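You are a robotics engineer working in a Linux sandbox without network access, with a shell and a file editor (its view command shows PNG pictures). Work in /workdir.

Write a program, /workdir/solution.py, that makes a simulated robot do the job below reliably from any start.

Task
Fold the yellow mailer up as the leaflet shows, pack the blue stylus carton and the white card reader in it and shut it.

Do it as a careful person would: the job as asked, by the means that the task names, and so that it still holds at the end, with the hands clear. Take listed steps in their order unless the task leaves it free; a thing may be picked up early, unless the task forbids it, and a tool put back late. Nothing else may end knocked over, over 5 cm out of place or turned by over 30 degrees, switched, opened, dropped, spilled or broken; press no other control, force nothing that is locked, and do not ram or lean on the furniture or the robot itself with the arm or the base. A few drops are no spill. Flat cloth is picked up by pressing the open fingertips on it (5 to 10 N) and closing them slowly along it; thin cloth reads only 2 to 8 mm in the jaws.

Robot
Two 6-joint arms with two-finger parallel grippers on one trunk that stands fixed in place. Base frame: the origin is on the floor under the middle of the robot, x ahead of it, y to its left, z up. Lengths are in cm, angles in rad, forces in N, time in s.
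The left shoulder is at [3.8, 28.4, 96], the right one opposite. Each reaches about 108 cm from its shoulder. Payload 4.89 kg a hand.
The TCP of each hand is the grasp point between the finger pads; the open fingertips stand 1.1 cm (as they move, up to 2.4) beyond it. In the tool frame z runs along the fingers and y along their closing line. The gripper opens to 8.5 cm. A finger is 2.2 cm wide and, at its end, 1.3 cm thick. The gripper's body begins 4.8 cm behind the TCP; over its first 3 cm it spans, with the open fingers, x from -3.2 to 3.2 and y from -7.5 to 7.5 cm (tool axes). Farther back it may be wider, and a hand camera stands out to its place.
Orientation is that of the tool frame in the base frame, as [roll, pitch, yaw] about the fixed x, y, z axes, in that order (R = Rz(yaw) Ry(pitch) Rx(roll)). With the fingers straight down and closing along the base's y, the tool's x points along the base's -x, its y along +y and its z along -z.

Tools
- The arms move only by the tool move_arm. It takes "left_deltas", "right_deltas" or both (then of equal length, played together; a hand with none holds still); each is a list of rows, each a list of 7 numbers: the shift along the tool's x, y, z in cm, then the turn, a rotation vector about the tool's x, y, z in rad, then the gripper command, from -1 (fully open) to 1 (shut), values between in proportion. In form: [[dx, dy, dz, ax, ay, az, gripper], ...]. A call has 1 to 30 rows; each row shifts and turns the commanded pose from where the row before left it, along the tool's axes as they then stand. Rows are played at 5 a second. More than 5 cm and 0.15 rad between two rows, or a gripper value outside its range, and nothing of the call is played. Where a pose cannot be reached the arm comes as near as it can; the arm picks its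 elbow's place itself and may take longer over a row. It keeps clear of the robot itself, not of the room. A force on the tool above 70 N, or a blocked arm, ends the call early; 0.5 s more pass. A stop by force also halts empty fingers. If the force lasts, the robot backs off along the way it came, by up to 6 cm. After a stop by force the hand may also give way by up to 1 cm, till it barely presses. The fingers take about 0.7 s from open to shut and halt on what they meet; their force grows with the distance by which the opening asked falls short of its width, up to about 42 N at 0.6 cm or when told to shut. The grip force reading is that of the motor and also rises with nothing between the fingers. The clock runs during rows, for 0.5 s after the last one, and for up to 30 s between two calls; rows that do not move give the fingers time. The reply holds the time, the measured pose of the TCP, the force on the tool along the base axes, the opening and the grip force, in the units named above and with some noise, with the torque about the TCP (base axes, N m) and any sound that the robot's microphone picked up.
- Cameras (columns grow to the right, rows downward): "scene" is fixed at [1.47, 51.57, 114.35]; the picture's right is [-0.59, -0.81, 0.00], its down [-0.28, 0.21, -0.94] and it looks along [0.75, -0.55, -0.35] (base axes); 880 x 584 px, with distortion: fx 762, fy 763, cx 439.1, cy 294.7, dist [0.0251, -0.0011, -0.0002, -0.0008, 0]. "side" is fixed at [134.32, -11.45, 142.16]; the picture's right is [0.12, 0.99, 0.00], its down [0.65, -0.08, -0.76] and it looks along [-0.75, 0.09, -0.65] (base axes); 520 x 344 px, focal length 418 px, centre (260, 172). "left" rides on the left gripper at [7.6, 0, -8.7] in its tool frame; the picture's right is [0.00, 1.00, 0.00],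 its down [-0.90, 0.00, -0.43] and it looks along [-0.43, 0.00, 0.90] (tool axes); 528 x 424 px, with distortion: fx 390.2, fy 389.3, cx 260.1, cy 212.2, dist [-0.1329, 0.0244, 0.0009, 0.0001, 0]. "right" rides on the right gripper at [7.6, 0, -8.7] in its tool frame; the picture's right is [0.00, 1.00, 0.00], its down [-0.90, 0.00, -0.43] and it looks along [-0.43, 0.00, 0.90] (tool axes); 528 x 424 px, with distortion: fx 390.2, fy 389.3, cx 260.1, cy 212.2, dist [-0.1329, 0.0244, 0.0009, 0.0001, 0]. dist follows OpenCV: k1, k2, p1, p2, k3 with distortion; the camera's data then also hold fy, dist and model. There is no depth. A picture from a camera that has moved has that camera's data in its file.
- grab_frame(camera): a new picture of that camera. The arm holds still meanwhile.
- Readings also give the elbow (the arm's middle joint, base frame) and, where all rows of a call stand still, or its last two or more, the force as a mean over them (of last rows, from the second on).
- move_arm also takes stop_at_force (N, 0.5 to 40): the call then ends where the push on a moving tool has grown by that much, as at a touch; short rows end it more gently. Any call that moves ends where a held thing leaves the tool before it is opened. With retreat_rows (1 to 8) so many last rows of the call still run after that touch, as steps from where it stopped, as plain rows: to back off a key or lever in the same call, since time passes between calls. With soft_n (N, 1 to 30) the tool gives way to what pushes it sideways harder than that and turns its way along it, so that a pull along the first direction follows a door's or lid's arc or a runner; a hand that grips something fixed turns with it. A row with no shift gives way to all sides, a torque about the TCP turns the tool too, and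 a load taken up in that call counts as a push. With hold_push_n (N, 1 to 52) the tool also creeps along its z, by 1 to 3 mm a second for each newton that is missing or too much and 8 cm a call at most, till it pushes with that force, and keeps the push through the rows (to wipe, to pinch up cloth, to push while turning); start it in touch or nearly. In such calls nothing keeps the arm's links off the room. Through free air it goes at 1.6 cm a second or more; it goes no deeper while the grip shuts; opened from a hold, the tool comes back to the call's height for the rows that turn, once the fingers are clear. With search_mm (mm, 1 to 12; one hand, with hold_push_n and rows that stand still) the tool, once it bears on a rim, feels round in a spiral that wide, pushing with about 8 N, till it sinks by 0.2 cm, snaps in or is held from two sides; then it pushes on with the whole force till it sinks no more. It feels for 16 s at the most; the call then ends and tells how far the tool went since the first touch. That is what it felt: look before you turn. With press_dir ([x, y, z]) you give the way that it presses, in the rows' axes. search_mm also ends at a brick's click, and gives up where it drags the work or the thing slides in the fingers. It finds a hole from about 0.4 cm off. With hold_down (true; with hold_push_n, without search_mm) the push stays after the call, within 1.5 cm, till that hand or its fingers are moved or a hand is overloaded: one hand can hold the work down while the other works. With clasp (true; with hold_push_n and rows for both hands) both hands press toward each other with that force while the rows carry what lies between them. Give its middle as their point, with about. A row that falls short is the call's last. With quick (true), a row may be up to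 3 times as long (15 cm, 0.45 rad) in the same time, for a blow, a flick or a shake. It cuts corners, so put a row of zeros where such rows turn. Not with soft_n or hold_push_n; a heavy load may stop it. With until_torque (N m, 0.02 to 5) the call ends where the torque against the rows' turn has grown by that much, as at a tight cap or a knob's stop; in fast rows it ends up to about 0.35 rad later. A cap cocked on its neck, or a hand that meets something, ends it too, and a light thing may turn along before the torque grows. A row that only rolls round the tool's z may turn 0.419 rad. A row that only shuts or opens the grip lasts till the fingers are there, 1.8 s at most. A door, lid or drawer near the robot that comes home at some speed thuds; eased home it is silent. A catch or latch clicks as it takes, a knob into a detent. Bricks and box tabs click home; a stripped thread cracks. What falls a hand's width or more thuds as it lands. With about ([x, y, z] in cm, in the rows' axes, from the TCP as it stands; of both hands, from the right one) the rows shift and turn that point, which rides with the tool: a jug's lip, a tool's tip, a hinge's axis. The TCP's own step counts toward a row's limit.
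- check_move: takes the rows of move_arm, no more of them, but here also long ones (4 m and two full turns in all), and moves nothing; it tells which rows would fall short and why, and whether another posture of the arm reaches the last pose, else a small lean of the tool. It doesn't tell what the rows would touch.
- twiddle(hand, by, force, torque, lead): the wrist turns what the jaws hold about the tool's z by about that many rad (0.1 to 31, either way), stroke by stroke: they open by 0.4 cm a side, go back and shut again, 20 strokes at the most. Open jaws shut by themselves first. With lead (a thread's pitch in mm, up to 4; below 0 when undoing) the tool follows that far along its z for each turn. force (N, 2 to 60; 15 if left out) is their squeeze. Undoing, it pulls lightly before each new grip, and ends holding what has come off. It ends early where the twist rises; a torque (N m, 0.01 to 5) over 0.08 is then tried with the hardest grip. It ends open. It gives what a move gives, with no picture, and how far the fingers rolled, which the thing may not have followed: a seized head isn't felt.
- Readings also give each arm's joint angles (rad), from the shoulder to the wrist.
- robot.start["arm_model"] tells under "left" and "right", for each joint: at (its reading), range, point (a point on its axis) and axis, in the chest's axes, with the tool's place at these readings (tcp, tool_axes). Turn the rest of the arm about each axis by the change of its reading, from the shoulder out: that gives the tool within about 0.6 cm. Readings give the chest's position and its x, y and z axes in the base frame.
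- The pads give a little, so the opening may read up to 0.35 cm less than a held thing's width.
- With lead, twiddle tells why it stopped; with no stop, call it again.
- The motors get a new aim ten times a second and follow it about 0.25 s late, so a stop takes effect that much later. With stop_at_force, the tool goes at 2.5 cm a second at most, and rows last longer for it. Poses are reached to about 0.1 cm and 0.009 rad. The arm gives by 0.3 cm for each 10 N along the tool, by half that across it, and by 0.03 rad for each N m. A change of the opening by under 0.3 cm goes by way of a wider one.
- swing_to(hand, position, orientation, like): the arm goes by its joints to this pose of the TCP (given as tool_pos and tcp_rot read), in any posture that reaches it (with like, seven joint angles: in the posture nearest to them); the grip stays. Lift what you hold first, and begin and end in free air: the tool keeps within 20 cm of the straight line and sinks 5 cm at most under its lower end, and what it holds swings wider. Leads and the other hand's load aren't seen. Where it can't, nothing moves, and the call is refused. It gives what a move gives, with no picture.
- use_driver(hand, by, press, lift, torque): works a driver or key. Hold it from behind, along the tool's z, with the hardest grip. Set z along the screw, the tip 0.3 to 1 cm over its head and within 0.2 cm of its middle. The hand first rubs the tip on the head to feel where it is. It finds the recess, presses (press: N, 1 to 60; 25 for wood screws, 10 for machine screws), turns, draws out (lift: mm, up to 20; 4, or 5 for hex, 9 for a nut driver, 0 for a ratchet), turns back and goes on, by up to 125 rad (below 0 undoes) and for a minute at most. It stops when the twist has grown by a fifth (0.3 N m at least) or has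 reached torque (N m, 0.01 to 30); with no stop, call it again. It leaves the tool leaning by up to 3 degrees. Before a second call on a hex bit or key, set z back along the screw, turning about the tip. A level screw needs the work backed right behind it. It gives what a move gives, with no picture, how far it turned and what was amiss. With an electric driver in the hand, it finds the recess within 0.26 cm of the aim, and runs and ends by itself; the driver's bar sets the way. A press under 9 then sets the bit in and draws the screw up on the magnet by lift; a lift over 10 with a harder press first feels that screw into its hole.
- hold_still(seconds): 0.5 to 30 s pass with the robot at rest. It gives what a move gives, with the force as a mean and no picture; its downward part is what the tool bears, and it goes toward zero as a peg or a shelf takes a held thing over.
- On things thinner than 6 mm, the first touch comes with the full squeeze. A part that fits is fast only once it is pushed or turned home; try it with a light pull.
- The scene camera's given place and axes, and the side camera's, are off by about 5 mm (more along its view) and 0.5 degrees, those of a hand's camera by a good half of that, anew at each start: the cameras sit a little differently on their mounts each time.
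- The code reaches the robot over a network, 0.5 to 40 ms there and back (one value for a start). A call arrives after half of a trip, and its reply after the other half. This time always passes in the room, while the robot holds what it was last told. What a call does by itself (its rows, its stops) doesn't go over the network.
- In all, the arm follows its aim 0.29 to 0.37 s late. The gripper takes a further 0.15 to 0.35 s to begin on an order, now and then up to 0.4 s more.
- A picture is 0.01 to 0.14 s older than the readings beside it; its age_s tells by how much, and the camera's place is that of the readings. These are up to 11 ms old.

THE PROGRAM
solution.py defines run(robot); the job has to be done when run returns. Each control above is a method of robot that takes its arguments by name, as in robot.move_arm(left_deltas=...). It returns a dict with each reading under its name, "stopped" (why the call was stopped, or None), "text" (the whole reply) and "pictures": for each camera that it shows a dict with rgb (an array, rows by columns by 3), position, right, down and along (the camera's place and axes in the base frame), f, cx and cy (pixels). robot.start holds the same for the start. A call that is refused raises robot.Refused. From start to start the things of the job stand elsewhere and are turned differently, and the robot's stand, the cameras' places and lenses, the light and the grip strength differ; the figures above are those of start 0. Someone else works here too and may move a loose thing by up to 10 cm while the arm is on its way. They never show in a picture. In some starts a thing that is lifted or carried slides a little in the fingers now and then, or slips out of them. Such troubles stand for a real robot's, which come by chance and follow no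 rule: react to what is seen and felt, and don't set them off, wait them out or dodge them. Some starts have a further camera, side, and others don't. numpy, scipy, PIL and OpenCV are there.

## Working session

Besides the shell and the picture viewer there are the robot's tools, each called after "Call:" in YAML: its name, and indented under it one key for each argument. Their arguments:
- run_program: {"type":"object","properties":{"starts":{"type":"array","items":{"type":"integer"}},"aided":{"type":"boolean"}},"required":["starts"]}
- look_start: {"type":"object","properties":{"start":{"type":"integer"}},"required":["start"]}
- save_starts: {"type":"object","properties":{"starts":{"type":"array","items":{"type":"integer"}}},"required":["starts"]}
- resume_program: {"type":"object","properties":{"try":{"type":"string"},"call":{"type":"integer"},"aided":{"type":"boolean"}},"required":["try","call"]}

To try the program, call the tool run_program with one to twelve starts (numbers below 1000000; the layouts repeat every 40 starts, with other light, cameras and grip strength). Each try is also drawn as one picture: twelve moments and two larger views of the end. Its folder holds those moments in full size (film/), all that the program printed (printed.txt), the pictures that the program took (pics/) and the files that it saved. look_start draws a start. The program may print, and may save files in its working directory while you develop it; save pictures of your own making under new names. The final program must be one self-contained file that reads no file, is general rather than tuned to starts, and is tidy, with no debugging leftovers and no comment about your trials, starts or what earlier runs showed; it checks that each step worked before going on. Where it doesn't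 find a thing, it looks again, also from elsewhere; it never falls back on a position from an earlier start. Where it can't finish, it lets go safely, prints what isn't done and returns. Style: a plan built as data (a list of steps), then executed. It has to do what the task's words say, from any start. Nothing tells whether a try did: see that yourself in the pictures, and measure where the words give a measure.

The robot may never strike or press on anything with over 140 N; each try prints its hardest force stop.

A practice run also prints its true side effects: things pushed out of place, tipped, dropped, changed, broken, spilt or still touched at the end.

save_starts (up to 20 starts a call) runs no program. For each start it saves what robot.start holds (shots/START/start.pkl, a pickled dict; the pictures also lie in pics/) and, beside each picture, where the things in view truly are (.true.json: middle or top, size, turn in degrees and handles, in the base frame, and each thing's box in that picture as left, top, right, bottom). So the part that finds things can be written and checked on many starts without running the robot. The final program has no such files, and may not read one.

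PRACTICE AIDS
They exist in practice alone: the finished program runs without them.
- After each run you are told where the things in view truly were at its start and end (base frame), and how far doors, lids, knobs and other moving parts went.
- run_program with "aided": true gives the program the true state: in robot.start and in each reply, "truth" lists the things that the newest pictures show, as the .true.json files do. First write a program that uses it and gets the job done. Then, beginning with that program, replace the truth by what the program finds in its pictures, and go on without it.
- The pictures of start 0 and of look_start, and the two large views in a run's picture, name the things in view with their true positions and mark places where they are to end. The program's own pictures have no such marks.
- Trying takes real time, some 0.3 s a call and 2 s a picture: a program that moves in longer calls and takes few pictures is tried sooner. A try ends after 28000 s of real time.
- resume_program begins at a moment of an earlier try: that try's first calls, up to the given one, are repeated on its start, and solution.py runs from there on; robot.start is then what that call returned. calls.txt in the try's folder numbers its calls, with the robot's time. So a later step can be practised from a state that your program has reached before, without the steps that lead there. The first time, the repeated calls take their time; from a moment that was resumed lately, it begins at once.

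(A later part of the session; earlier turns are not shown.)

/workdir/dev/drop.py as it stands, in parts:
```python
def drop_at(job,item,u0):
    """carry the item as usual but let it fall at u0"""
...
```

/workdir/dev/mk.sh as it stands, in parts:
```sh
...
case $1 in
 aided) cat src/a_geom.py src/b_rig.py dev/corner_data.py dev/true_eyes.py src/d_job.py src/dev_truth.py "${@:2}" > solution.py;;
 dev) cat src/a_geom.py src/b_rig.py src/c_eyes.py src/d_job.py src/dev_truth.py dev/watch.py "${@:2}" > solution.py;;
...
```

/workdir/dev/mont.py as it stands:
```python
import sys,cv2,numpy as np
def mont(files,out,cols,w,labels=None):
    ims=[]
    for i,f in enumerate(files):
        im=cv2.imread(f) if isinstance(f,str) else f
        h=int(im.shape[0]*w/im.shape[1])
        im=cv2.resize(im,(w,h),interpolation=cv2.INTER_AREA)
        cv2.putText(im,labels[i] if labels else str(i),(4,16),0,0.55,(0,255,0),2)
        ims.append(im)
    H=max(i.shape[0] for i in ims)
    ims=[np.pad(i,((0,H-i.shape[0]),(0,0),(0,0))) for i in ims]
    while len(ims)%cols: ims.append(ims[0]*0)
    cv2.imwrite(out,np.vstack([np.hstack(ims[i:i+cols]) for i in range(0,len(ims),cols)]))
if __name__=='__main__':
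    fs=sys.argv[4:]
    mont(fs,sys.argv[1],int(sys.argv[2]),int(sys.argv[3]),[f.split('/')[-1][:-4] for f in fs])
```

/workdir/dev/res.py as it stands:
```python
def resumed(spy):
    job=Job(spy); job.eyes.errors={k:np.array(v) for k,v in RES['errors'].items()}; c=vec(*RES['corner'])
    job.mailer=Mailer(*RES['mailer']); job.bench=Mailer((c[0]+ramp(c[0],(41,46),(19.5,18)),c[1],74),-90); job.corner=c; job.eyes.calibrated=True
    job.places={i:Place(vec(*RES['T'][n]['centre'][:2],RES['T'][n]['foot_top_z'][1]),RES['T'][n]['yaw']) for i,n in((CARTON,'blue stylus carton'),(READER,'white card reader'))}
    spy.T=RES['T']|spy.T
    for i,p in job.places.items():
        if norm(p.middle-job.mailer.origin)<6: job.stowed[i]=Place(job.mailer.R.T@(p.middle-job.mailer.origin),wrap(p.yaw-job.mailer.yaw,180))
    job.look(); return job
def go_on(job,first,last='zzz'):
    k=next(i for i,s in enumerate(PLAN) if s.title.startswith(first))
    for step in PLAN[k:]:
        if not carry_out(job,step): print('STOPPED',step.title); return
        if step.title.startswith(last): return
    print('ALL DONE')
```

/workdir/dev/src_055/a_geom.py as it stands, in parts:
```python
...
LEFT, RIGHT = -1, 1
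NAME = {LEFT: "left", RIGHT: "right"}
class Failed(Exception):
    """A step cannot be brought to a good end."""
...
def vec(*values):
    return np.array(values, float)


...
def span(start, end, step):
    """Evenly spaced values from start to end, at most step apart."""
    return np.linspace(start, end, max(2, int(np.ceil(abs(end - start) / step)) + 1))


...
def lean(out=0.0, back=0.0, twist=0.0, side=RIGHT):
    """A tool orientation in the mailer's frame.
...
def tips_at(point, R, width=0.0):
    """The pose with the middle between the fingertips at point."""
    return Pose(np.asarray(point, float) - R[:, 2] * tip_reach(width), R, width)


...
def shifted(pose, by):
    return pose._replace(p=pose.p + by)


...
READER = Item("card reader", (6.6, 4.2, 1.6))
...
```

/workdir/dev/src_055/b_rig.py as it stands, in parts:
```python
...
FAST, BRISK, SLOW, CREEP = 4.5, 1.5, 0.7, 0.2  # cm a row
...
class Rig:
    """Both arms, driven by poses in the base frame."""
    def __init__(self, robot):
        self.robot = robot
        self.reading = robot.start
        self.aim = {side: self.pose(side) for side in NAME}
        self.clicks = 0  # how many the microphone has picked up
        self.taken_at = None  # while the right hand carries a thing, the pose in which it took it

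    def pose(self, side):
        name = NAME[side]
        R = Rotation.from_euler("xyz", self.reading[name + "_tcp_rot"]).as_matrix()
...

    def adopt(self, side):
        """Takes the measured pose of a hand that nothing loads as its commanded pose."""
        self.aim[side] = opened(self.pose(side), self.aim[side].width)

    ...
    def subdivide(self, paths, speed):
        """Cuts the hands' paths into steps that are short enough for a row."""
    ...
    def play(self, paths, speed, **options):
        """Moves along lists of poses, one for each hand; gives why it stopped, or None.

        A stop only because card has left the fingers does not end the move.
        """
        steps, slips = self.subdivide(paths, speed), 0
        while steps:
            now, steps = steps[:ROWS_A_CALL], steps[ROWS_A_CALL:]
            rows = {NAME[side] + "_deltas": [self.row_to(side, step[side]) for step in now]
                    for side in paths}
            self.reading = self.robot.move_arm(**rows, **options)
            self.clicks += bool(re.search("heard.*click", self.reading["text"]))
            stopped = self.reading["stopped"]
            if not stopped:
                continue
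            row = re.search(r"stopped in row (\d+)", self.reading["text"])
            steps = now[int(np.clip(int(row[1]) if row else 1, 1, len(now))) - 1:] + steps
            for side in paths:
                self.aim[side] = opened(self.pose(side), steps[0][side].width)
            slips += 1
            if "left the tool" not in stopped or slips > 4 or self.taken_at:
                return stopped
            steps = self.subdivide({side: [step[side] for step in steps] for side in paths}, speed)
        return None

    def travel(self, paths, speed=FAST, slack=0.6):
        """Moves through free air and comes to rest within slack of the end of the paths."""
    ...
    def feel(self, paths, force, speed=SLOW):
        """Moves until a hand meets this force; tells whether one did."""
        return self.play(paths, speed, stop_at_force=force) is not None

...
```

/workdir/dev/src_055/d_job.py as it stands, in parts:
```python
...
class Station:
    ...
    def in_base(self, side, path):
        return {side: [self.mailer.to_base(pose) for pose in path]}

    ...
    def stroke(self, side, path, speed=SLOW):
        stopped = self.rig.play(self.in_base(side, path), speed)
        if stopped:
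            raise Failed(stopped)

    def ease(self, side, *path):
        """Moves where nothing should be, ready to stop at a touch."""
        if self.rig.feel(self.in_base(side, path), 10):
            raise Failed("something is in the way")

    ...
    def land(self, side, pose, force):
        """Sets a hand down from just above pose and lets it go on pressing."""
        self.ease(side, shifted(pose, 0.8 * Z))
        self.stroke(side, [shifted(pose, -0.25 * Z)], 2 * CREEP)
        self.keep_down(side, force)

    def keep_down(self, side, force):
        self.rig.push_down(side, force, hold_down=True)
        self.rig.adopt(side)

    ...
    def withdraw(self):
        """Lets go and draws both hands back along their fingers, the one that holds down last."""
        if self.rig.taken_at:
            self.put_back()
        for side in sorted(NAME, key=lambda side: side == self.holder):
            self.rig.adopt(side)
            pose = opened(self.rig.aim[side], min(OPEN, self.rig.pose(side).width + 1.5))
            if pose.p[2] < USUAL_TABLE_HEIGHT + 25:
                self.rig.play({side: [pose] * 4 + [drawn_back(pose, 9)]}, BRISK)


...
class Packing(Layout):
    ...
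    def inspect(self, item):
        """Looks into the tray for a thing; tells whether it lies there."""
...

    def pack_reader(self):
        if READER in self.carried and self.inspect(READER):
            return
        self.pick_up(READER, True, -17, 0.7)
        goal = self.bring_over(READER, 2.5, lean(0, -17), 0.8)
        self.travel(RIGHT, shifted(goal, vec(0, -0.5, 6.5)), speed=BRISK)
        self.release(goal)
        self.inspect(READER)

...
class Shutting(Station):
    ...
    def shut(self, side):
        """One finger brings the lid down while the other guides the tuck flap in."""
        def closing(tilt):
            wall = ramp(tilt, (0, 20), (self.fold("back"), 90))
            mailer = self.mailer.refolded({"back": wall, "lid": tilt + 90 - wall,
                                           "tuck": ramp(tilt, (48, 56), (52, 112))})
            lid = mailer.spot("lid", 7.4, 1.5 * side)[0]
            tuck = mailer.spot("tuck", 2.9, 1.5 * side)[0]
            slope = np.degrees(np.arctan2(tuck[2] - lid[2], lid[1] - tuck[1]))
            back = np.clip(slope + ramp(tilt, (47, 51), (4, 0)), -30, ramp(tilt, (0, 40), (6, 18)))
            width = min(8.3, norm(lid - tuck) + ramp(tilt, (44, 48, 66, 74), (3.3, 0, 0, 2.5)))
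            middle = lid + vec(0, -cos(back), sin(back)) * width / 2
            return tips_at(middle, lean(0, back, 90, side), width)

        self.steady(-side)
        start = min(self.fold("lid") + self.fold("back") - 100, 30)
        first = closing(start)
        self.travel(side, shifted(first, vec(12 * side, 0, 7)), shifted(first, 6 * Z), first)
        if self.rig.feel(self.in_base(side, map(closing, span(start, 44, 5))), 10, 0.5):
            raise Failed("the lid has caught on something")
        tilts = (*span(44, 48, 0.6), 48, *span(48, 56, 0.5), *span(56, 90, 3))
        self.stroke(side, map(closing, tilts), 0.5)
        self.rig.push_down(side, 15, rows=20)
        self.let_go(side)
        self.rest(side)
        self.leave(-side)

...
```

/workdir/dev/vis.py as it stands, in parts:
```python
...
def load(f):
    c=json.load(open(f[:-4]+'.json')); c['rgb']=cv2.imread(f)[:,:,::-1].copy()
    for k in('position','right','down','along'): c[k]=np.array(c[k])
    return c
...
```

Call:
resume_program:
  try: "055_start62"
  call: 61
  aided: true

```text
start 62: the program ran to its end; ended at 122 s after 4 calls; force stops 0; side effects: mailer is still touched; mailer front is still touched; picture: runs/056_start62/film.png
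truly, at the start (base frame, cm): yellow mailer middle [73.3, 11.4, 74.1], turned -153.0 degrees; blue stylus carton middle [99.4, 2.2, 74.8], turned -115.0 degrees; yellow mailer inside top [73.5, 11.0, 74.3], turned -153.0 degrees; white card reader middle [94.5, -13.4, 74.8], turned -91.0 degrees; yellow mailer front wall middle [69.7, 18.5, 74.1], turned to 0.0 degrees (shut 90.0, open 0.0); yellow mailer left front ear middle [79.3, 23.3, 74.1], turned to -0.0 degrees (shut 90.0, open 0.0); yellow mailer right front ear middle [60.2, 13.6, 74.1], turned to -0.0 degrees (shut 90.0, open 0.0); yellow mailer right lid wing middle [71.7, -7.3, 74.1], turned to 0.0 degrees (shut 90.0, open 0.0); magnifying glass middle [66.5, -56.6, 82.9], turned -131.0 degrees; yellow mailer left outer wall middle [83.8, 16.7, 74.1], turned to -0.0 degrees (shut 90.0, open 0.0); yellow mailer right back ear middle [67.3, -0.5, 74.1], turned to 0.0 degrees (shut 90.0, open 0.0); leaflet middle [97.5, 35.1, 87.3], turned -41.0 degrees; yellow mailer tuck flap middle [83.9, -9.6, 74.1], turned to -0.0 degrees (shut 90.0, open 0.0); yellow mailer left wall top middle [86.7, 18.1, 74.1], turned to -0.0 degrees (shut 90.0, open 0.0); yellow mailer right outer wall middle [62.8, 6.1, 74.1], turned to -0.0 degrees (shut 90.0, open 0.0); yellow mailer left inner wall middle [89.5, 19.5, 74.1], turned to -0.0 degrees (shut 90.0, open 0.0)
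truly, at the end (base frame, cm): yellow mailer middle [59.8, 14.9, 74.1], turned -90.0 degrees; blue stylus carton middle [99.4, 2.2, 74.8], turned -115.0 degrees; yellow mailer inside top [60.2, 14.9, 74.3], turned -90.0 degrees; white card reader middle [94.5, -13.4, 74.8], turned -91.0 degrees; yellow mailer back wall middle [67.8, 14.9, 74.2], turned to 0.1 degrees (shut 90.0, open 0.0); yellow mailer front wall middle [51.7, 14.8, 74.1], turned to -0.0 degrees (shut 90.0, open 0.0); yellow mailer right front ear middle [51.9, 4.1, 74.2], turned to 0.1 degrees (shut 90.0, open 0.0); yellow mailer left back ear middle [67.6, 25.6, 74.2], turned to 0.7 degrees (shut 90.0, open 0.0); yellow mailer left outer wall middle [59.7, 26.6, 74.2], turned to 0.0 degrees (shut 90.0, open 0.0); yellow mailer right back ear middle [67.7, 4.1, 74.2], turned to 0.1 degrees (shut 90.0, open 0.0); yellow mailer lid middle [75.7, 14.9, 74.2], turned to -0.0 degrees (shut 90.0, open 0.0); yellow mailer right outer wall middle [59.8, 3.1, 74.2], turned to 0.1 degrees (shut 90.0, open 0.0); yellow mailer left wall top middle [59.7, 29.8, 74.2], turned to 0.5 degrees (shut 90.0, open 0.0); yellow mailer left front ear middle [51.8, 25.6, 74.2], turned to 0.1 degrees (shut 90.0, open 0.0); yellow mailer left lid wing middle [75.7, 24.7, 74.2], turned to 0.5 degrees (shut 90.0, open 0.0); yellow mailer right wall top middle [59.8, -0.1, 74.2], turned to 0.2 degrees (shut 90.0, open 0.0)
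truly, parts that move: yellow mailer front wall turns from 90 (shut) to 0 (open) degrees: 0 at the start, -0.1 to 0.1 on the way, -0 at the end; yellow mailer left front ear turns from 90 (shut) to 0 (open) degrees: -0 at the start, -0 to 0.1 on the way, 0.1 at the end; yellow mailer right front ear turns from 90 (shut) to 0 (open) degrees: -0 at the start, -0 to 0.1 on the way, 0.1 at the end; yellow mailer right lid wing turns from 90 (shut) to 0 (open) degrees: 0 at the start, 0 to 0.2 on the way, 0.2 at the end; yellow mailer left outer wall turns from 90 (shut) to 0 (open) degrees: -0 at the start, -0 to 0.1 on the way, 0 at the end; yellow mailer right back ear turns from 90 (shut) to 0 (open) degrees: 0 at the start, -0.1 to 0.1 on the way, 0.1 at the end; yellow mailer tuck flap turns from 90 (shut) to 0 (open) degrees: -0 at the start, -0 to 0.3 on the way, 0.3 at the end; yellow mailer left wall top turns from 90 (shut) to 0 (open) degrees: -0 at the start, -0 to 0.5 on the way, 0.5 at the end
t: 121.4
left_tool_pos: [62.91, 15.7, 75.65]
left_tcp_rot: [3.14, -0.424, 3.133]
left_ft_force: [-1.8, 2.5, 33.6]
left_mean force: [-2.17, 2.81, 33.51]
left_still pressing with: 35
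left_torque: [0.12, -0.18, 0.14]
left_width: 8.57
left_gripper_force: 1.2
left_joint angles: [0.188, 0.801, 0.0, 1.424, 1.806, 1.497, 0.164]
left_elbow: [35.89, 35.85, 125.66]
right_tool_pos: [47.75, 11.67, 76.4]
right_tcp_rot: [-3.131, -0.011, 3.124]
right_ft_force: [-13.6, -1.1, 4.7]
right_mean force: [-14.11, -1.98, 4.24]
right_torque: [0.01, 0.29, 0.01]
right_width: 0.0
right_gripper_force: 17.7
right_joint angles: [0.71, 0.735, 0.0, 1.59, 2.309, 1.571, 0.73]
right_elbow: [27.2, -22.77, 127.64]
right joints allow a turn about the tool's z of: [2.269, -3.665]
chest position: [-0.1, 0.0, 96.0]
chest axes: [[1.0, 0.0, 0.0011], [0.0, 1.0, 0.0002], [-0.0011, -0.0002, 1.0]]
#4 t121 now  @ 59.8 14.9 74.1 -90.0 0
left tips own [-0.81  2.66  0.65] 8.57
right tips own [  3.26 -12.08  -0.02] 0.0
```

Call:
resume_program:
  try: "055_start62"
  call: 62
  aided: true

```text
start 62: the program ran to its end; ended at 126 s after 4 calls; force stops 0; side effects: mailer is still touched; picture: runs/057_start62/film.png
truly, at the start (base frame, cm): yellow mailer middle [73.3, 11.4, 74.1], turned -153.0 degrees; blue stylus carton middle [99.4, 2.2, 74.8], turned -115.0 degrees; yellow mailer inside top [73.5, 11.0, 74.3], turned -153.0 degrees; white card reader middle [94.5, -13.4, 74.8], turned -91.0 degrees; yellow mailer front wall middle [69.7, 18.5, 74.1], turned to 0.0 degrees (shut 90.0, open 0.0); yellow mailer left front ear middle [79.3, 23.3, 74.1], turned to -0.0 degrees (shut 90.0, open 0.0); yellow mailer right front ear middle [60.2, 13.6, 74.1], turned to -0.0 degrees (shut 90.0, open 0.0); yellow mailer right lid wing middle [71.7, -7.3, 74.1], turned to 0.0 degrees (shut 90.0, open 0.0); magnifying glass middle [66.5, -56.6, 82.9], turned -131.0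 degrees; yellow mailer left outer wall middle [83.8, 16.7, 74.1], turned to -0.0 degrees (shut 90.0, open 0.0); yellow mailer right back ear middle [67.3, -0.5, 74.1], turned to 0.0 degrees (shut 90.0, open 0.0); leaflet middle [97.5, 35.1, 87.3], turned -41.0 degrees; yellow mailer tuck flap middle [83.9, -9.6, 74.1], turned to -0.0 degrees (shut 90.0, open 0.0); yellow mailer left wall top middle [86.7, 18.1, 74.1], turned to -0.0 degrees (shut 90.0, open 0.0); yellow mailer right outer wall middle [62.8, 6.1, 74.1], turned to -0.0 degrees (shut 90.0, open 0.0); yellow mailer left inner wall middle [89.5, 19.5, 74.1], turned to -0.0 degrees (shut 90.0, open 0.0)
truly, at the end (base frame, cm): yellow mailer middle [59.8, 14.9, 74.1], turned -90.0 degrees; blue stylus carton middle [99.4, 2.2, 74.8], turned -115.0 degrees; yellow mailer inside top [60.2, 14.9, 74.3], turned -90.0 degrees; white card reader middle [94.5, -13.4, 74.8], turned -91.0 degrees; yellow mailer back wall middle [67.8, 14.9, 74.1], turned to 0.1 degrees (shut 90.0, open 0.0); yellow mailer left back ear middle [67.7, 25.6, 74.2], turned to 0.7 degrees (shut 90.0, open 0.0); yellow mailer front wall middle [51.7, 14.8, 74.2], turned to -0.0 degrees (shut 90.0, open 0.0); yellow mailer left outer wall middle [59.8, 26.6, 74.2], turned to 0.1 degrees (shut 90.0, open 0.0); yellow mailer right back ear middle [67.7, 4.1, 74.2], turned to 0.1 degrees (shut 90.0, open 0.0); yellow mailer lid middle [75.7, 14.9, 74.2], turned to -0.1 degrees (shut 90.0, open 0.0); yellow mailer right outer wall middle [59.8, 3.1, 74.2], turned to 0.1 degrees (shut 90.0, open 0.0); yellow mailer right front ear middle [51.9, 4.1, 74.2], turned to 0.1 degrees (shut 90.0, open 0.0); yellow mailer left wall top middle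 [59.7, 29.8, 74.2], turned to 0.5 degrees (shut 90.0, open 0.0); yellow mailer left front ear middle [51.8, 25.6, 74.2], turned to 0.1 degrees (shut 90.0, open 0.0); yellow mailer left lid wing middle [75.7, 24.7, 74.2], turned to 0.5 degrees (shut 90.0, open 0.0); yellow mailer right wall top middle [59.8, -0.1, 74.2], turned to 0.2 degrees (shut 90.0, open 0.0)
truly, parts that move: yellow mailer front wall turns from 90 (shut) to 0 (open) degrees: 0 at the start, 0 to 0 on the way, -0 at the end; yellow mailer left front ear turns from 90 (shut) to 0 (open) degrees: -0 at the start, -0 to 0.1 on the way, 0.1 at the end; yellow mailer right front ear turns from 90 (shut) to 0 (open) degrees: -0 at the start, -0 to 0.1 on the way, 0.1 at the end; yellow mailer right lid wing turns from 90 (shut) to 0 (open) degrees: 0 at the start, 0 to 0 on the way, 0 at the end; yellow mailer left outer wall turns from 90 (shut) to 0 (open) degrees: -0 at the start, -0 to 0.1 on the way, 0.1 at the end; yellow mailer right back ear turns from 90 (shut) to 0 (open) degrees: 0 at the start, 0 to 0.1 on the way, 0.1 at the end; yellow mailer tuck flap turns from 90 (shut) to 0 (open) degrees: -0 at the start, -0 to -0 on the way, -0 at the end; yellow mailer left wall top turns from 90 (shut) to 0 (open) degrees: -0 at the start, -0 to 0.5 on the way, 0.5 at the end
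t: 125.4
left_tool_pos: [62.92, 15.69, 75.65]
left_tcp_rot: [3.14, -0.424, 3.133]
left_ft_force: [-2.2, 2.5, 33.9]
left_still pressing with: 35
left_torque: [0.14, -0.13, 0.21]
left_width: 8.54
left_gripper_force: 1.2
left_joint angles: [0.188, 0.801, 0.0, 1.424, 1.806, 1.499, 0.164]
left_elbow: [35.56, 35.66, 125.43]
right_tool_pos: [48.17, 11.7, 85.43]
right_tcp_rot: [-3.136, 0.002, 3.124]
right_ft_force: [0.8, 0.8, -0.1]
right_torque: [0.02, 0.04, 0.01]
right_width: 1.48
right_gripper_force: 0.1
right_joint angles: [0.709, 0.606, 0.0, 1.539, 2.142, 1.576, 0.728]
right_elbow: [23.86, -25.72, 131.02]
right joints allow a turn about the tool's z of: [2.269, -3.665]
chest position: [-0.08, -0.01, 95.99]
chest axes: [[1.0, 0.0, 0.0008], [0.0, 1.0, 0.0001], [-0.0008, -0.0001, 1.0]]
#4 t125 now  @ 59.8 14.9 74.1 -90.0 0
left tips own [-0.8   2.66  0.64] 8.54
right tips own [  3.21 -11.63   9.  ] 1.48
```

Call:
resume_program:
  try: "055_start67"
  call: 365
  aided: true

```text
start 67: the program ran to its end; ended at 854 s after 4 calls; force stops 1, the hardest at 70 N; side effects: mailer left inner is still touched; picture: runs/058_start67/film.png
truly, at the start (base frame, cm): yellow mailer middle [70.9, 1.6, 74.1], turned -27.0 degrees; blue stylus carton middle [89.5, -21.7, 74.8], turned 161.0 degrees; yellow mailer inside top [71.1, 2.0, 74.3], turned -27.0 degrees; white card reader middle [95.2, 1.5, 74.8], turned 180.0 degrees; magnifying glass middle [66.5, -56.6, 82.9], turned -131.0 degrees; paperback middle [89.6, -59.8, 90.9], turned -135.0 degrees; book middle [89.2, -63.5, 93.7], turned -135.0 degrees; book middle [86.9, -65.9, 93.7], turned -135.0 degrees; paperback middle [80.8, -68.6, 90.9], turned -135.0 degrees; book middle [84.5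, -68.2, 93.7], turned -135.0 degrees; paperback middle [79.1, -70.2, 90.9], turned -135.0 degrees; yellow mailer left inner wall middle [54.8, 9.9, 74.1], turned to -0.0 degrees (shut 90.0, open 0.0); yellow mailer left wall top middle [57.6, 8.5, 74.1], turned to -0.0 degrees (shut 90.0, open 0.0); yellow mailer left back ear middle [65.0, 13.6, 74.1], turned to 0.0 degrees (shut 90.0, open 0.0); book middle [78.8, -73.9, 93.7], turned -135.0 degrees; yellow mailer left lid wing middle [69.5, 20.3, 74.1], turned to 0.0 degrees (shut 90.0, open 0.0)
truly, at the end (base frame, cm): yellow mailer middle [62.0, 15.4, 74.2], turned -95.0 degrees; blue stylus carton middle [89.5, -21.7, 74.8], turned 161.0 degrees; yellow mailer inside top [62.4, 15.4, 74.3], turned -95.0 degrees; white card reader middle [95.2, 1.5, 74.8], turned 180.0 degrees; yellow mailer left inner wall middle [63.6, 33.5, 74.1], turned to 1.2 degrees (shut 90.0, open 0.0); yellow mailer left wall top middle [63.3, 30.3, 74.1], turned to -1.1 degrees (shut 90.0, open 0.0); yellow mailer left outer wall middle [63.0, 27.1, 74.2], turned to -0.1 degrees (shut 90.0, open 0.0); yellow mailer left back ear middle [68.6, 25.6, 76.9], turned to -0.3 degrees (shut 90.0, open 0.0); yellow mailer right lid wing middle [68.3, 5.0, 84.8], turned to 0.1 degrees (shut 90.0, open 0.0); yellow mailer left front ear middle [58.6, 24.7, 77.6], turned to 77.3 degrees (shut 90.0, open 0.0); yellow mailer right front ear middle [54.9, 5.2, 76.7], turned to 0.1 degrees (shut 90.0, open 0.0); yellow mailer lid middle [69.1, 14.8, 84.8], turned to 0.4 degrees (shut 90.0, open 0.0); yellow mailer left lid wing middle [70.3, 24.5, 84.7], turned to -9.3 degrees (shut 90.0, open 0.0); yellow mailer right back ear middle [67.1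, 4.2, 76.8], turned to -9.1 degrees (shut 90.0, open 0.0); yellow mailer tuck flap middle [69.6, 14.7, 92.2], turned to 19.6 degrees (shut 90.0, open 0.0); yellow mailer right outer wall middle [61.0, 3.7, 74.2], turned to 0.0 degrees (shut 90.0, open 0.0)
truly, parts that move: yellow mailer left inner wall turns from 90 (shut) to 0 (open) degrees: -0 at the start, -0.1 to 1.2 on the way, 1.2 at the end; yellow mailer left wall top turns from 90 (shut) to 0 (open) degrees: -0 at the start, -1.1 to 0.4 on the way, -1.1 at the end; yellow mailer left back ear turns from 90 (shut) to 0 (open) degrees: 0 at the start, -20.9 to 0.9 on the way, -0.3 at the end; yellow mailer left lid wing turns from 90 (shut) to 0 (open) degrees: 0 at the start, -9.3 to 0.2 on the way, -9.3 at the end; yellow mailer front wall turns from 90 (shut) to 0 (open) degrees: 0 at the start, 0 to 155.1 on the way, 67.4 at the end; yellow mailer right front ear turns from 90 (shut) to 0 (open) degrees: -0 at the start, -58.1 to 34.4 on the way, 0.1 at the end; yellow mailer right outer wall turns from 90 (shut) to 0 (open) degrees: -0 at the start, -10.8 to 3.4 on the way, 0 at the end; yellow mailer left front ear turns from 90 (shut) to 0 (open) degrees: -0 at the start, -58.1 to 149.7 on the way, 77.3 at the end
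   ! 0 hardest press of base, trunk or arm so far: 72 N
   ! 0 stops so far: 5, the hardest at 70 N
t: 854.3
left_tool_pos: [66.12, 33.14, 75.4]
left_tcp_rot: [2.962, 0.162, 0.738]
left_ft_force: [-2.4, -7.5, 30.6]
left_still pressing with: 30
left_torque: [-0.55, -0.46, -0.13]
left_width: 6.86
left_gripper_force: 12.2
left_joint angles: [-0.175, 0.627, 0.0, 1.864, 2.449, 1.333, -2.569]
left_elbow: [30.91, 45.66, 130.14]
right_tool_pos: [59.59, 6.41, 87.71]
right_tcp_rot: [-3.068, 0.251, -1.462]
right_ft_force: [0.5, 0.8, 0.7]
right_torque: [-0.02, 0.0, -0.04]
right_width: 8.55
right_gripper_force: 0.0
right_joint angles: [0.478, 0.592, 0.0, 1.571, 2.323, 1.365, -1.175]
right_elbow: [26.62, -30.55, 131.23]
right joints allow a turn about the tool's z of: [4.189, -1.745]
chest position: [-0.07, -0.04, 96.01]
chest axes: [[1.0, 0.0, 0.0007], [0.0, 1.0, 0.0005], [-0.0007, -0.0005, 1.0]]
hardest press of base, trunk or arm so far: 72 N
stops so far: 5, the hardest at 70 N
#4 t854 now tuck=20 feL=77 wingL=-9 beR=-9 @ 62.0 15.4 74.2 -95.0 0
left tips own [-17.63   2.6   -0.24] 6.86
right tips own [ 8.88 -1.59 12.64] 8.55
```

```bash
cd /workdir; export OMP_NUM_THREADS=1; cat > dev/z.py <<'E'
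import cv2,sys,glob,numpy as np
ims=[]
def steady_pic(run):
    # the right picture taken by confirm_hold in shut = last lone right picture
    fs=sorted(glob.glob(f'/workdir/runs/{run}/pics/*_right.png')); 
    return fs[-2]
fs=['/workdir/runs/055_start67/pics/415_right.png','/workdir/runs/055_start67/pics/445_right.png']+[steady_pic(f'055_start{s}') for s in (58,59,60,61)]
for f in fs:
    im=cv2.imread(f)[170:400,230:440]; im=cv2.resize(im,None,fx=2.5,fy=2.5,interpolation=cv2.INTER_CUBIC); im=np.uint8(255*(im/255.)**.6)
    cv2.putText(im,f.split('/')[3][-7:]+' '+f[-13:-4],(5,18),0,.6,(0,255,0),2); ims.append(im)
cv2.imwrite('/workdir/pics/z.png',np.vstack([np.hstack(ims[:3]),np.hstack(ims[3:])]))
E
python3 dev/z.py; for s in 58 59 60 61 62 63 64 65 66; do tail -20 runs/055_start$s/calls.txt | awk '{if(NR>1)printf "%.1f%s ",$2-p,($4=="grab_frame"?"g":""); p=$2}'; echo; done;  sed -n 359,373p runs/055_start67/calls.txt | awk '{if(NR>1)printf "%.1f%s ",$2-p,($4=="grab_frame"?"g":""); p=$2}'
```

```text
0.1g 2.7 1.1 1.3 2.1 0.0g 3.2 5.7 6.0 4.0 4.7 1.6 2.6 0.9 1.6 1.5 2.2 0.0g 0.1g 
0.0g 2.7 1.0 1.3 2.0 0.0g 4.3 5.1 6.5 3.8 4.7 1.6 2.6 1.0 1.7 1.4 2.2 0.1g 0.0g 
0.0g 2.8 1.3 1.2 1.5 0.0g 3.3 5.6 6.8 3.4 4.7 2.6 2.7 1.1 1.5 1.4 2.3 0.0g 0.1g 
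0.1g 2.7 1.0 1.2 1.4 0.0g 3.4 4.9 6.6 4.9 4.6 1.7 2.6 1.0 1.6 1.4 2.2 0.0g 0.1g 
0.1g 2.8 1.1 1.3 2.1 0.0g 3.3 5.7 7.3 3.5 4.7 1.7 3.6 1.1 1.7 1.5 2.3 0.0g 0.1g 
0.0g 2.8 1.2 1.3 2.4 0.0g 3.4 4.9 6.8 3.5 4.7 1.7 2.7 1.2 1.5 1.5 2.3 0.0g 0.1g 
0.1g 2.7 1.0 1.2 1.5 0.0g 4.2 5.5 5.8 4.4 4.7 1.6 2.6 1.1 1.7 1.4 2.2 0.0g 0.1g 
0.1g 2.7 1.2 1.2 2.1 0.0g 3.4 5.6 6.6 3.9 4.6 1.6 2.6 1.1 1.6 1.4 2.0 0.0g 0.0g 
0.1g 19.3 1.2 1.3 1.4 0.0g 3.3 5.5 7.3 3.5 4.7 1.7 2.8 1.1 1.5 1.5 2.3 0.0g 0.0g 
1.0 1.2 2.0 0.0g 3.4 0.8 5.6 6.6 3.1 2.6 3.4 2.6 0.0g 0.0g 
```

View /workdir/pics/z.png

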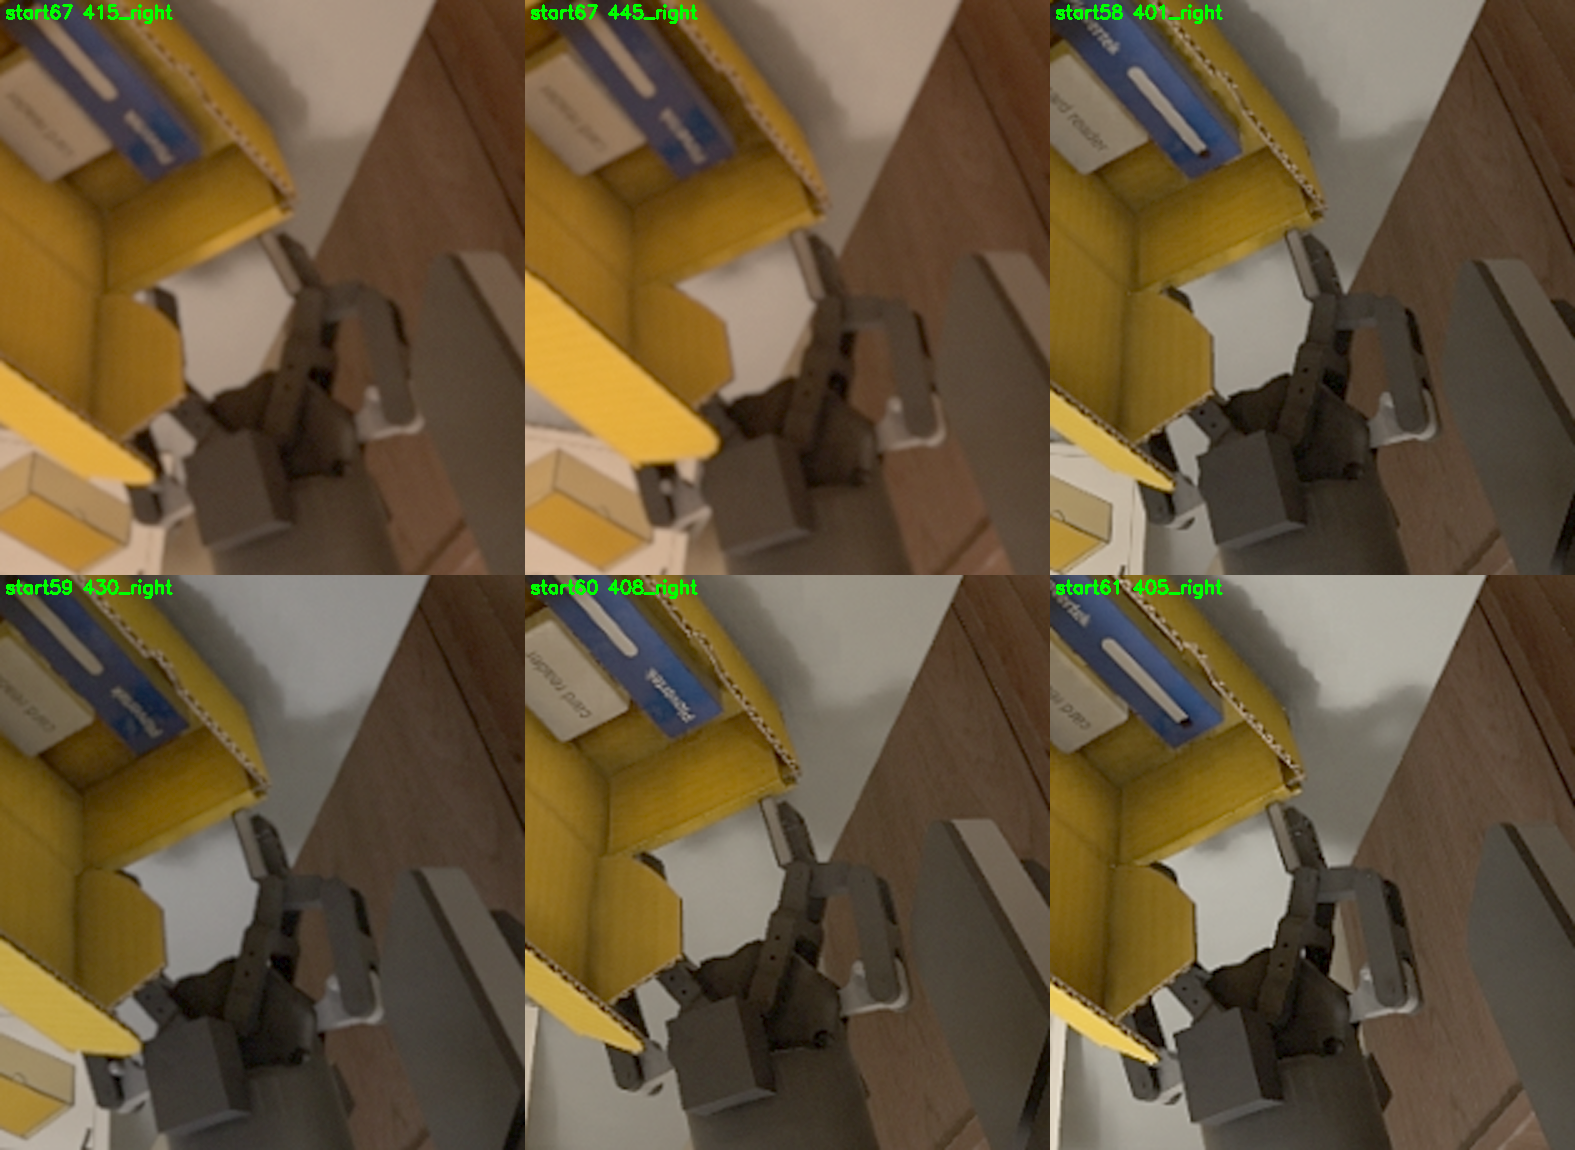

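```bash
cd /workdir; export OMP_NUM_THREADS=1; grep -l "hardest press" runs/*/printed.txt | tr '\n' ' '; echo; cat > dev/lst.py <<'E'
import sys,glob,json,os
run=sys.argv[1]; a,b=int(sys.argv[2]),int(sys.argv[3])
fs=sorted(glob.glob(f'/workdir/runs/{run}/pics/*.json'))
for f in fs:
    n=int(os.path.basename(f)[:3])
    if a<=n<=b:
        j=json.load(open(f)); print(os.path.basename(f)[:-5],[round(x) for x in j['position']],end='; ')
E
python3 dev/lst.py 055_start60 230 300; echo; echo; python3 dev/lst.py 055_start59 325 425
```

```text
runs/035_start7/printed.txt runs/036_start7/printed.txt runs/037_start7/printed.txt runs/058_start67/printed.txt 
233_left [44, 31, 112]; 234_right [43, -15, 113]; 240_right [43, -15, 113]; 246_right [43, -15, 112]; 267_left [44, 32, 112]; 268_right [44, -15, 112]; 270_right [79, -15, 105]; 276_left [44, 32, 112]; 277_right [43, -15, 112]; 279_right [79, -15, 106]; 281_right [77, -12, 100]; 287_right [72, -13, 108]; 293_left [44, 32, 112]; 295_right [58, 0, 94]; 

326_left [44, 39, 112]; 333_right [51, 15, 111]; 335_left [44, 39, 112]; 336_right [44, -7, 112]; 341_left [44, 39, 112]; 349_left [44, 39, 112]; 350_right [44, -8, 113]; 355_left [44, 39, 112]; 363_left [44, 39, 112]; 364_right [44, -7, 112]; 369_left [44, 39, 112]; 383_left [44, 39, 112]; 384_right [44, -7, 112]; 389_right [44, -8, 112]; 403_left [44, 39, 112]; 404_right [44, -8, 112]; 406_right [51, 14, 111]; 418_right [44, -8, 112]; 422_right [52, 14, 111]; 424_left [44, 39, 112]; 425_right [44, -8, 112]; 
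```

```bash
cd /workdir; export OMP_NUM_THREADS=1; P=runs/055_start60/pics; Q=runs/055_start59/pics; python3 dev/mont.py pics/m.png 4 400 $P/268_right.png $P/270_right.png $P/277_right.png $P/279_right.png $Q/349_left.png $Q/355_left.png $Q/363_left.png $Q/383_left.png; grep "hardest press" runs/03[567]_start7/printed.txt | head -5; sed -n 285,335p runs/055_start59/calls.txt | awk '{if(NR>1)printf "%d:%.1f%s ",$1,$2-p,($4=="grab_frame"?"g":""); p=$2}'
```

```text
runs/035_start7/printed.txt:   ! 156 hardest press of base, trunk or arm so far: 53 N
runs/035_start7/printed.txt:   ! 157 hardest press of base, trunk or arm so far: 53 N
runs/035_start7/printed.txt:   ! 158 hardest press of base, trunk or arm so far: 53 N
runs/035_start7/printed.txt:   ! 159 hardest press of base, trunk or arm so far: 53 N
runs/035_start7/printed.txt:   ! 160 hardest press of base, trunk or arm so far: 53 N
286:3.7 287:0.0g 288:0.1g 289:3.7 290:2.2 291:1.6 292:0.0g 293:3.2 294:4.5 295:2.4 296:1.9 297:1.4 298:3.0 299:3.1 300:0.0g 301:0.0g 302:5.8 303:2.4 304:2.2 305:1.4 306:0.0g 307:3.2 308:7.1 309:3.0 310:3.1 311:2.6 312:1.3 313:0.0g 314:0.0g 315:6.5 316:2.4 317:2.2 318:1.5 319:0.0g 320:3.2 321:5.2 322:2.0 323:2.9 324:3.8 325:2.7 326:1.4 327:2.5 328:1.8 329:2.0 330:1.3 331:2.6 332:0.0g 333:0.0g 334:5.8 335:2.4 
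```

View /workdir/pics/m.png

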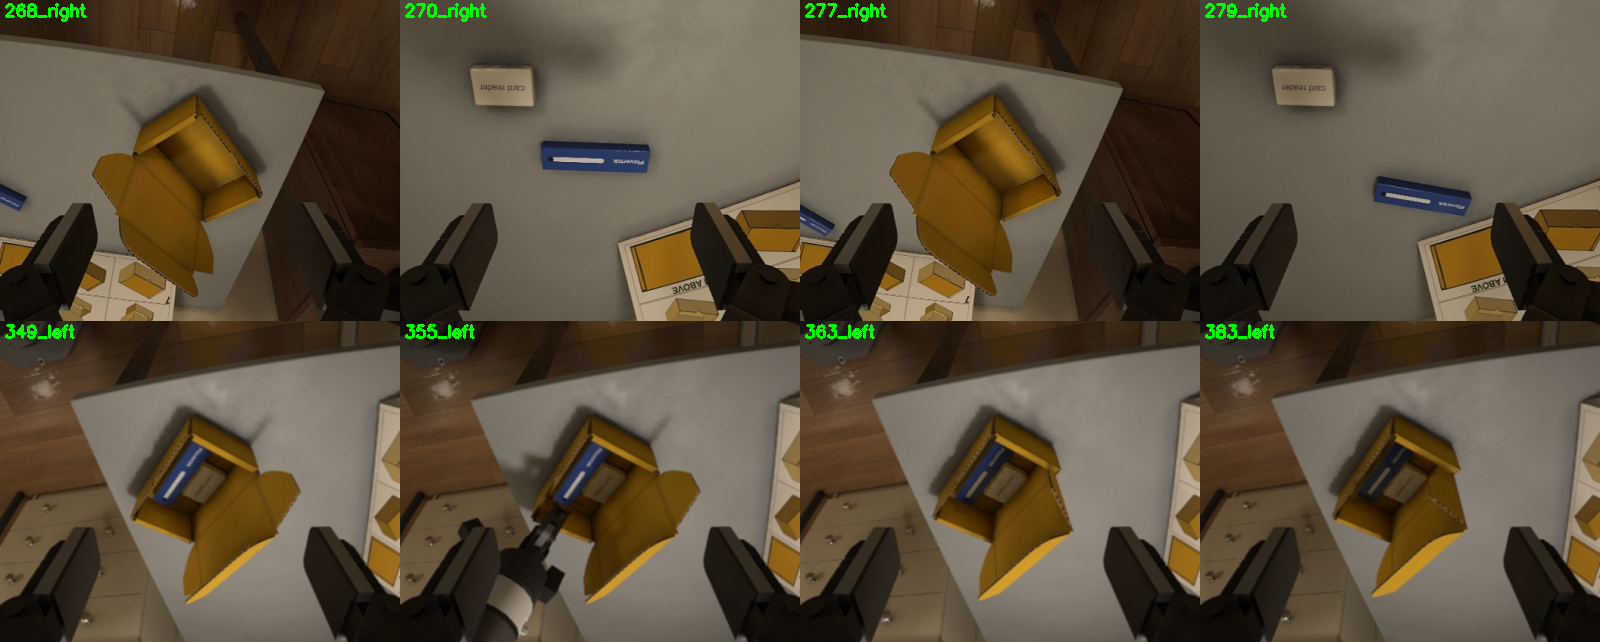

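```bash
cd /workdir; export OMP_NUM_THREADS=1; python3 - <<'E'
def rep(f,a,b):
    s=open(f).read(); assert s.count(a)==1,(f,a,s.count(a)); open(f,'w').write(s.replace(a,b))
B,D='src/b_rig.py','src/d_job.py'
rep(B,'''the pose in which it took it

''','''the pose in which it took it
        self.bearing = None  # the hand that has been set down to go on pressing

''')
rep(B,'''    def adopt(self, side):''','''    def check_bearing(self):
        if self.bearing and self.reading[NAME[self.bearing] + "_ft_force"][2] < 10:
            raise Failed("the hand that held the mailer down has lost it")

    def adopt(self, side):''')
rep(B,'''        steps, slips = self.subdivide(paths, speed), 0
        while steps:
''','''        steps, slips = self.subdivide(paths, speed), 0
        if self.bearing in paths:
            self.bearing = None
        while steps:
            self.check_bearing()
''')
rep(D,'''2 * CREEP)
        self.keep_down(side, force)
''','''2 * CREEP)
        self.keep_down(side, force)
        self.rig.bearing = side
''')
rep(D,'''the one that holds down last."""
''','''the one that holds down last."""
        self.rig.bearing = None
''')
rep(D,'''        if self.rig.feel(self.in_base(side, map(closing, span(start, 44, 5))), 10, 0.5):
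            raise Failed("the lid has caught on something")
        tilts = (*span(44, 48, 0.6), 48, *span(48, 56, 0.5), *span(56, 90, 3))
        self.stroke(side, map(closing, tilts), 0.5)
''','''        tucking = (*span(44, 48, 0.6), 48, *span(48, 56, 0.5), *span(56, 90, 3))
        for tilts, force in ((span(start, 44, 5), 10), (tucking, 35)):
            if self.rig.feel(self.in_base(side, map(closing, tilts)), force, 0.5):
                raise Failed("the lid has caught on something")
''')
rep(D,'''    def pack_reader(self):
        if READER in self.carried and self.inspect(READER):
            return
''','''    def sweep_tray(self):
        """Passes in over the right wall, to lay down what has slipped in and stands on its end."""
        over, *inside = (tips_at((u, 1.8, height), lean(0, -17))
                         for u, height in ((8.9, 6.7), (6.5, 6.7), (5.5, 5.5), (-1, 5.5)))
        self.travel(RIGHT, shifted(over, vec(0, -2, 7)), shifted(over, 2 * Z))
        self.ease(RIGHT, over, *inside)
        self.travel(RIGHT, shifted(inside[-1], vec(0, -2, 7)), speed=BRISK)

    def pack_reader(self):
        if READER in self.carried:
            self.sweep_tray()
            if self.inspect(READER):
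                return
''')
E
awk 'length>100' src/[abcd]_*.py; sed -n 1,60p dev/fake.py | grep -n "ft_force\|def " ; cat > dev/bear.py <<'E'


# ---- DEV: least force of the bearing hand at the checks
def _bear():
    plain=Rig.check_bearing; seen=[]
    def cb(s):
        if s.bearing: seen.append((round(s.reading[NAME[s.bearing]+'_ft_force'][2]),s.robot.n))
        plain(s)
    Rig.check_bearing=cb
    r=globals()['_run']
    def _r(robot):
        r(robot); print('BEARING least',sorted(seen)[:4],'most',sorted(seen)[-2:])
    globals()['_run']=_r
_bear()
E
(cd dev && python3 mkres.py 047_start54 255 | tail -1); cat > dev/x3.py <<'E'
def _run(robot):
    job=resumed(robot)
    drop_at(job,READER,6.5)
    go_on(job,'pack the card')
E
dev/mk.sh dev dev/res_data.py dev/res.py dev/force.py dev/drop.py dev/x3.py dev/bear.py
```

```text
10:def stack(): return {f.function:f.frame.f_locals for f in inspect.stack(0)}
14:    def __init__(s):
17:    def say(s,key,*a):
19:    def move_arm(s,**kw):
51:            rep|={NAME[k]+'_tool_pos':s.P[k].p,NAME[k]+'_tcp_rot':Rotation.from_matrix(s.P[k].R).as_euler('xyz'),NAME[k]+'_width':w,NAME[k]+'_ft_force':[0,0,0]}
53:def after(name,effect):
55:    def g(s,*a): r=f(s,*a); effect(s,*a); return r
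57:def F(d): W.m=W.m.refolded(d)
58:def slid(s,poses): W.m=poses[9]; print('   slid',W.m.origin,W.m.yaw)
resume at call 255 655.3 [8, 15, 22, 24, 46, 72, 116, 136, 156, 193, 224, 255, 278, 293, 304, 315, 326]
```

Call:
resume_program:
  try: "047_start54"
  call: 255
  aided: true

```text
start 54: the program ran to its end; ended at 928 s after 121 calls; force stops 0; side effects: none; picture: runs/059_start54/film.png
truly, at the start (base frame, cm): yellow mailer middle [72.5, -3.7, 74.1], turned -47.0 degrees; blue stylus carton middle [102.8, -3.6, 74.8], turned -25.0 degrees; yellow mailer inside top [72.8, -3.5, 74.3], turned -47.0 degrees; white card reader middle [94.9, -10.9, 74.8], turned 53.0 degrees; yellow mailer right front ear middle [73.9, -17.0, 74.1], turned to -0.0 degrees (shut 90.0, open 0.0); yellow mailer left inner wall middle [60.2, 9.6, 74.1], turned to -0.0 degrees (shut 90.0, open 0.0); yellow mailer right inner wall middle [84.8, -17.1, 74.1], turned to -0.0 degrees (shut 90.0, open 0.0); yellow mailer left wall top middle [62.3, 7.3, 74.1], turned to -0.0 degrees (shut 90.0, open 0.0); magnifying glass middle [70.0, -60.1, 82.9], turned -131.0 degrees; yellow mailer right wall top middle [82.6, -14.8, 74.1], turned to -0.0 degrees (shut 90.0, open 0.0); yellow mailer left back ear middle [71.0, 9.5, 74.1], turned to 0.0 degrees (shut 90.0, open 0.0); yellow mailer right outer wall middle [80.4, -12.4, 74.1], turned to -0.0 degrees (shut 90.0, open 0.0); yellow mailer left outer wall middle [64.5, 4.9, 74.1], turned to -0.0 degrees (shut 90.0, open 0.0); yellow mailer left lid wing middle [77.6, 14.3, 74.1], turned to 0.0 degrees (shut 90.0, open 0.0); yellow mailer front wall middle [66.6, -9.2, 74.1], turned to 0.0 degrees (shut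 90.0, open 0.0); paperback middle [93.1, -63.3, 90.9], turned -135.0 degrees
truly, at the end (base frame, cm): yellow mailer middle [63.8, 10.5, 74.1], turned -88.0 degrees; blue stylus carton middle [62.3, 10.3, 75.1], turned 83.0 degrees; white card reader middle [66.2, 10.9, 75.1], turned -96.0 degrees; yellow mailer right wall top middle [64.0, 1.9, 80.0], turned to 87.3 degrees (shut 90.0, open 0.0); yellow mailer left wall top middle [63.5, 19.0, 80.0], turned to 89.9 degrees (shut 90.0, open 0.0); yellow mailer right front ear middle [60.8, 1.8, 77.1], turned to 89.4 degrees (shut 90.0, open 0.0); yellow mailer right lid wing middle [64.2, 2.7, 77.6], turned to 88.9 degrees (shut 90.0, open 0.0); yellow mailer left front ear middle [60.3, 18.9, 77.1], turned to 89.4 degrees (shut 90.0, open 0.0); yellow mailer right outer wall middle [64.0, 1.6, 77.1], turned to 89.5 degrees (shut 90.0, open 0.0); yellow mailer right inner wall middle [64.0, 2.3, 77.2], turned to 92.0 degrees (shut 90.0, open 0.0); yellow mailer lid middle [63.8, 10.5, 79.7], turned to 91.9 degrees (shut 90.0, open 0.0); yellow mailer left lid wing middle [63.7, 18.2, 77.6], turned to 88.9 degrees (shut 90.0, open 0.0); yellow mailer left outer wall middle [63.5, 19.3, 77.1], turned to 89.5 degrees (shut 90.0, open 0.0); yellow mailer left inner wall middle [63.5, 18.6, 77.1], turned to 89.4 degrees (shut 90.0, open 0.0); yellow mailer front wall middle [58.3, 10.3, 77.0], turned to 83.7 degrees (shut 90.0, open 0.0); yellow mailer tuck flap middle [58.9, 10.3, 76.9], turned to 87.5 degrees (shut 90.0, open 0.0)
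truly, parts that move: yellow mailer right front ear turns from 90 (shut) to 0 (open) degrees: -0 at the start, -0 to 90 on the way, 89.4 at the end; yellow mailer left inner wall turns from 90 (shut) to 0 (open) degrees: -0 at the start, -0 to 94.9 on the way, 89.4 at the end; yellow mailer right inner wall turns from 90 (shut) to 0 (open) degrees: -0 at the start, -0 to 92 on the way, 92 at the end; yellow mailer left wall top turns from 90 (shut) to 0 (open) degrees: -0 at the start, -0 to 91.1 on the way, 89.9 at the end; yellow mailer right wall top turns from 90 (shut) to 0 (open) degrees: -0 at the start, -0 to 90.2 on the way, 87.3 at the end; yellow mailer left back ear turns from 90 (shut) to 0 (open) degrees: 0 at the start, 0 to 89.9 on the way, 89.4 at the end; yellow mailer right outer wall turns from 90 (shut) to 0 (open) degrees: -0 at the start, -0 to 90.4 on the way, 89.5 at the end; yellow mailer left outer wall turns from 90 (shut) to 0 (open) degrees: -0 at the start, -0 to 90.4 on the way, 89.5 at the end
#2 t660  front=84 back=84 tuck=17 feL=89 beL=89 outerL=89 topL=88 innerL=91 feR=89 beR=89 outerR=89 topR=90 innerR=89 @ 63.0 11.3 74.1 -87.0 0
    card r [ 94.9 -10.9  75.6] 53.0
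    card r [ 89.  -14.9  75.6] 53.0
DROPPED 6.5 [4.3  1.88 3.6 ] 1.0 90
pack the card reader: the card reader is not in the fingers
    card r [65.1  7.1 80.9] 94.0 tilt 90
   item err card reader 24 [-6.58 -5.73  6.93]
    card r [64.9 11.5 75.9] -88.0 tilt 180 own [-0.1   1.91  1.9 ]
#45 t749  tuck=58
#50 t761  innerR=91
#64 t796  back=88 tuck=57 topL=86 innerL=93 wingL=88 topR=88 @ 63.4 11.2 74.1 -88.0 0
#69 t808  innerL=95
#83 t844  wingR=87 @ 63.7 10.5 74.1 -88.0 0
    stylus [60.6 10.9 76. ] 92.0 own [-0.51 -3.08  2.  ]
#97 t875  topL=90 innerL=89
    stylus [62.3 10.3 76. ] 83.0 own [ 0.15 -1.41  2.  ]
#121 t928  back=91 lid=92 tuck=88
   eye#121 2 a0.99 d(0.04,0.08,0.00,-0.2) front89/84
ALL DONE
BEARING least [(23, 92), (24, 89), (24, 91), (24, 93)] most [(30, 114), (31, 109)]
```

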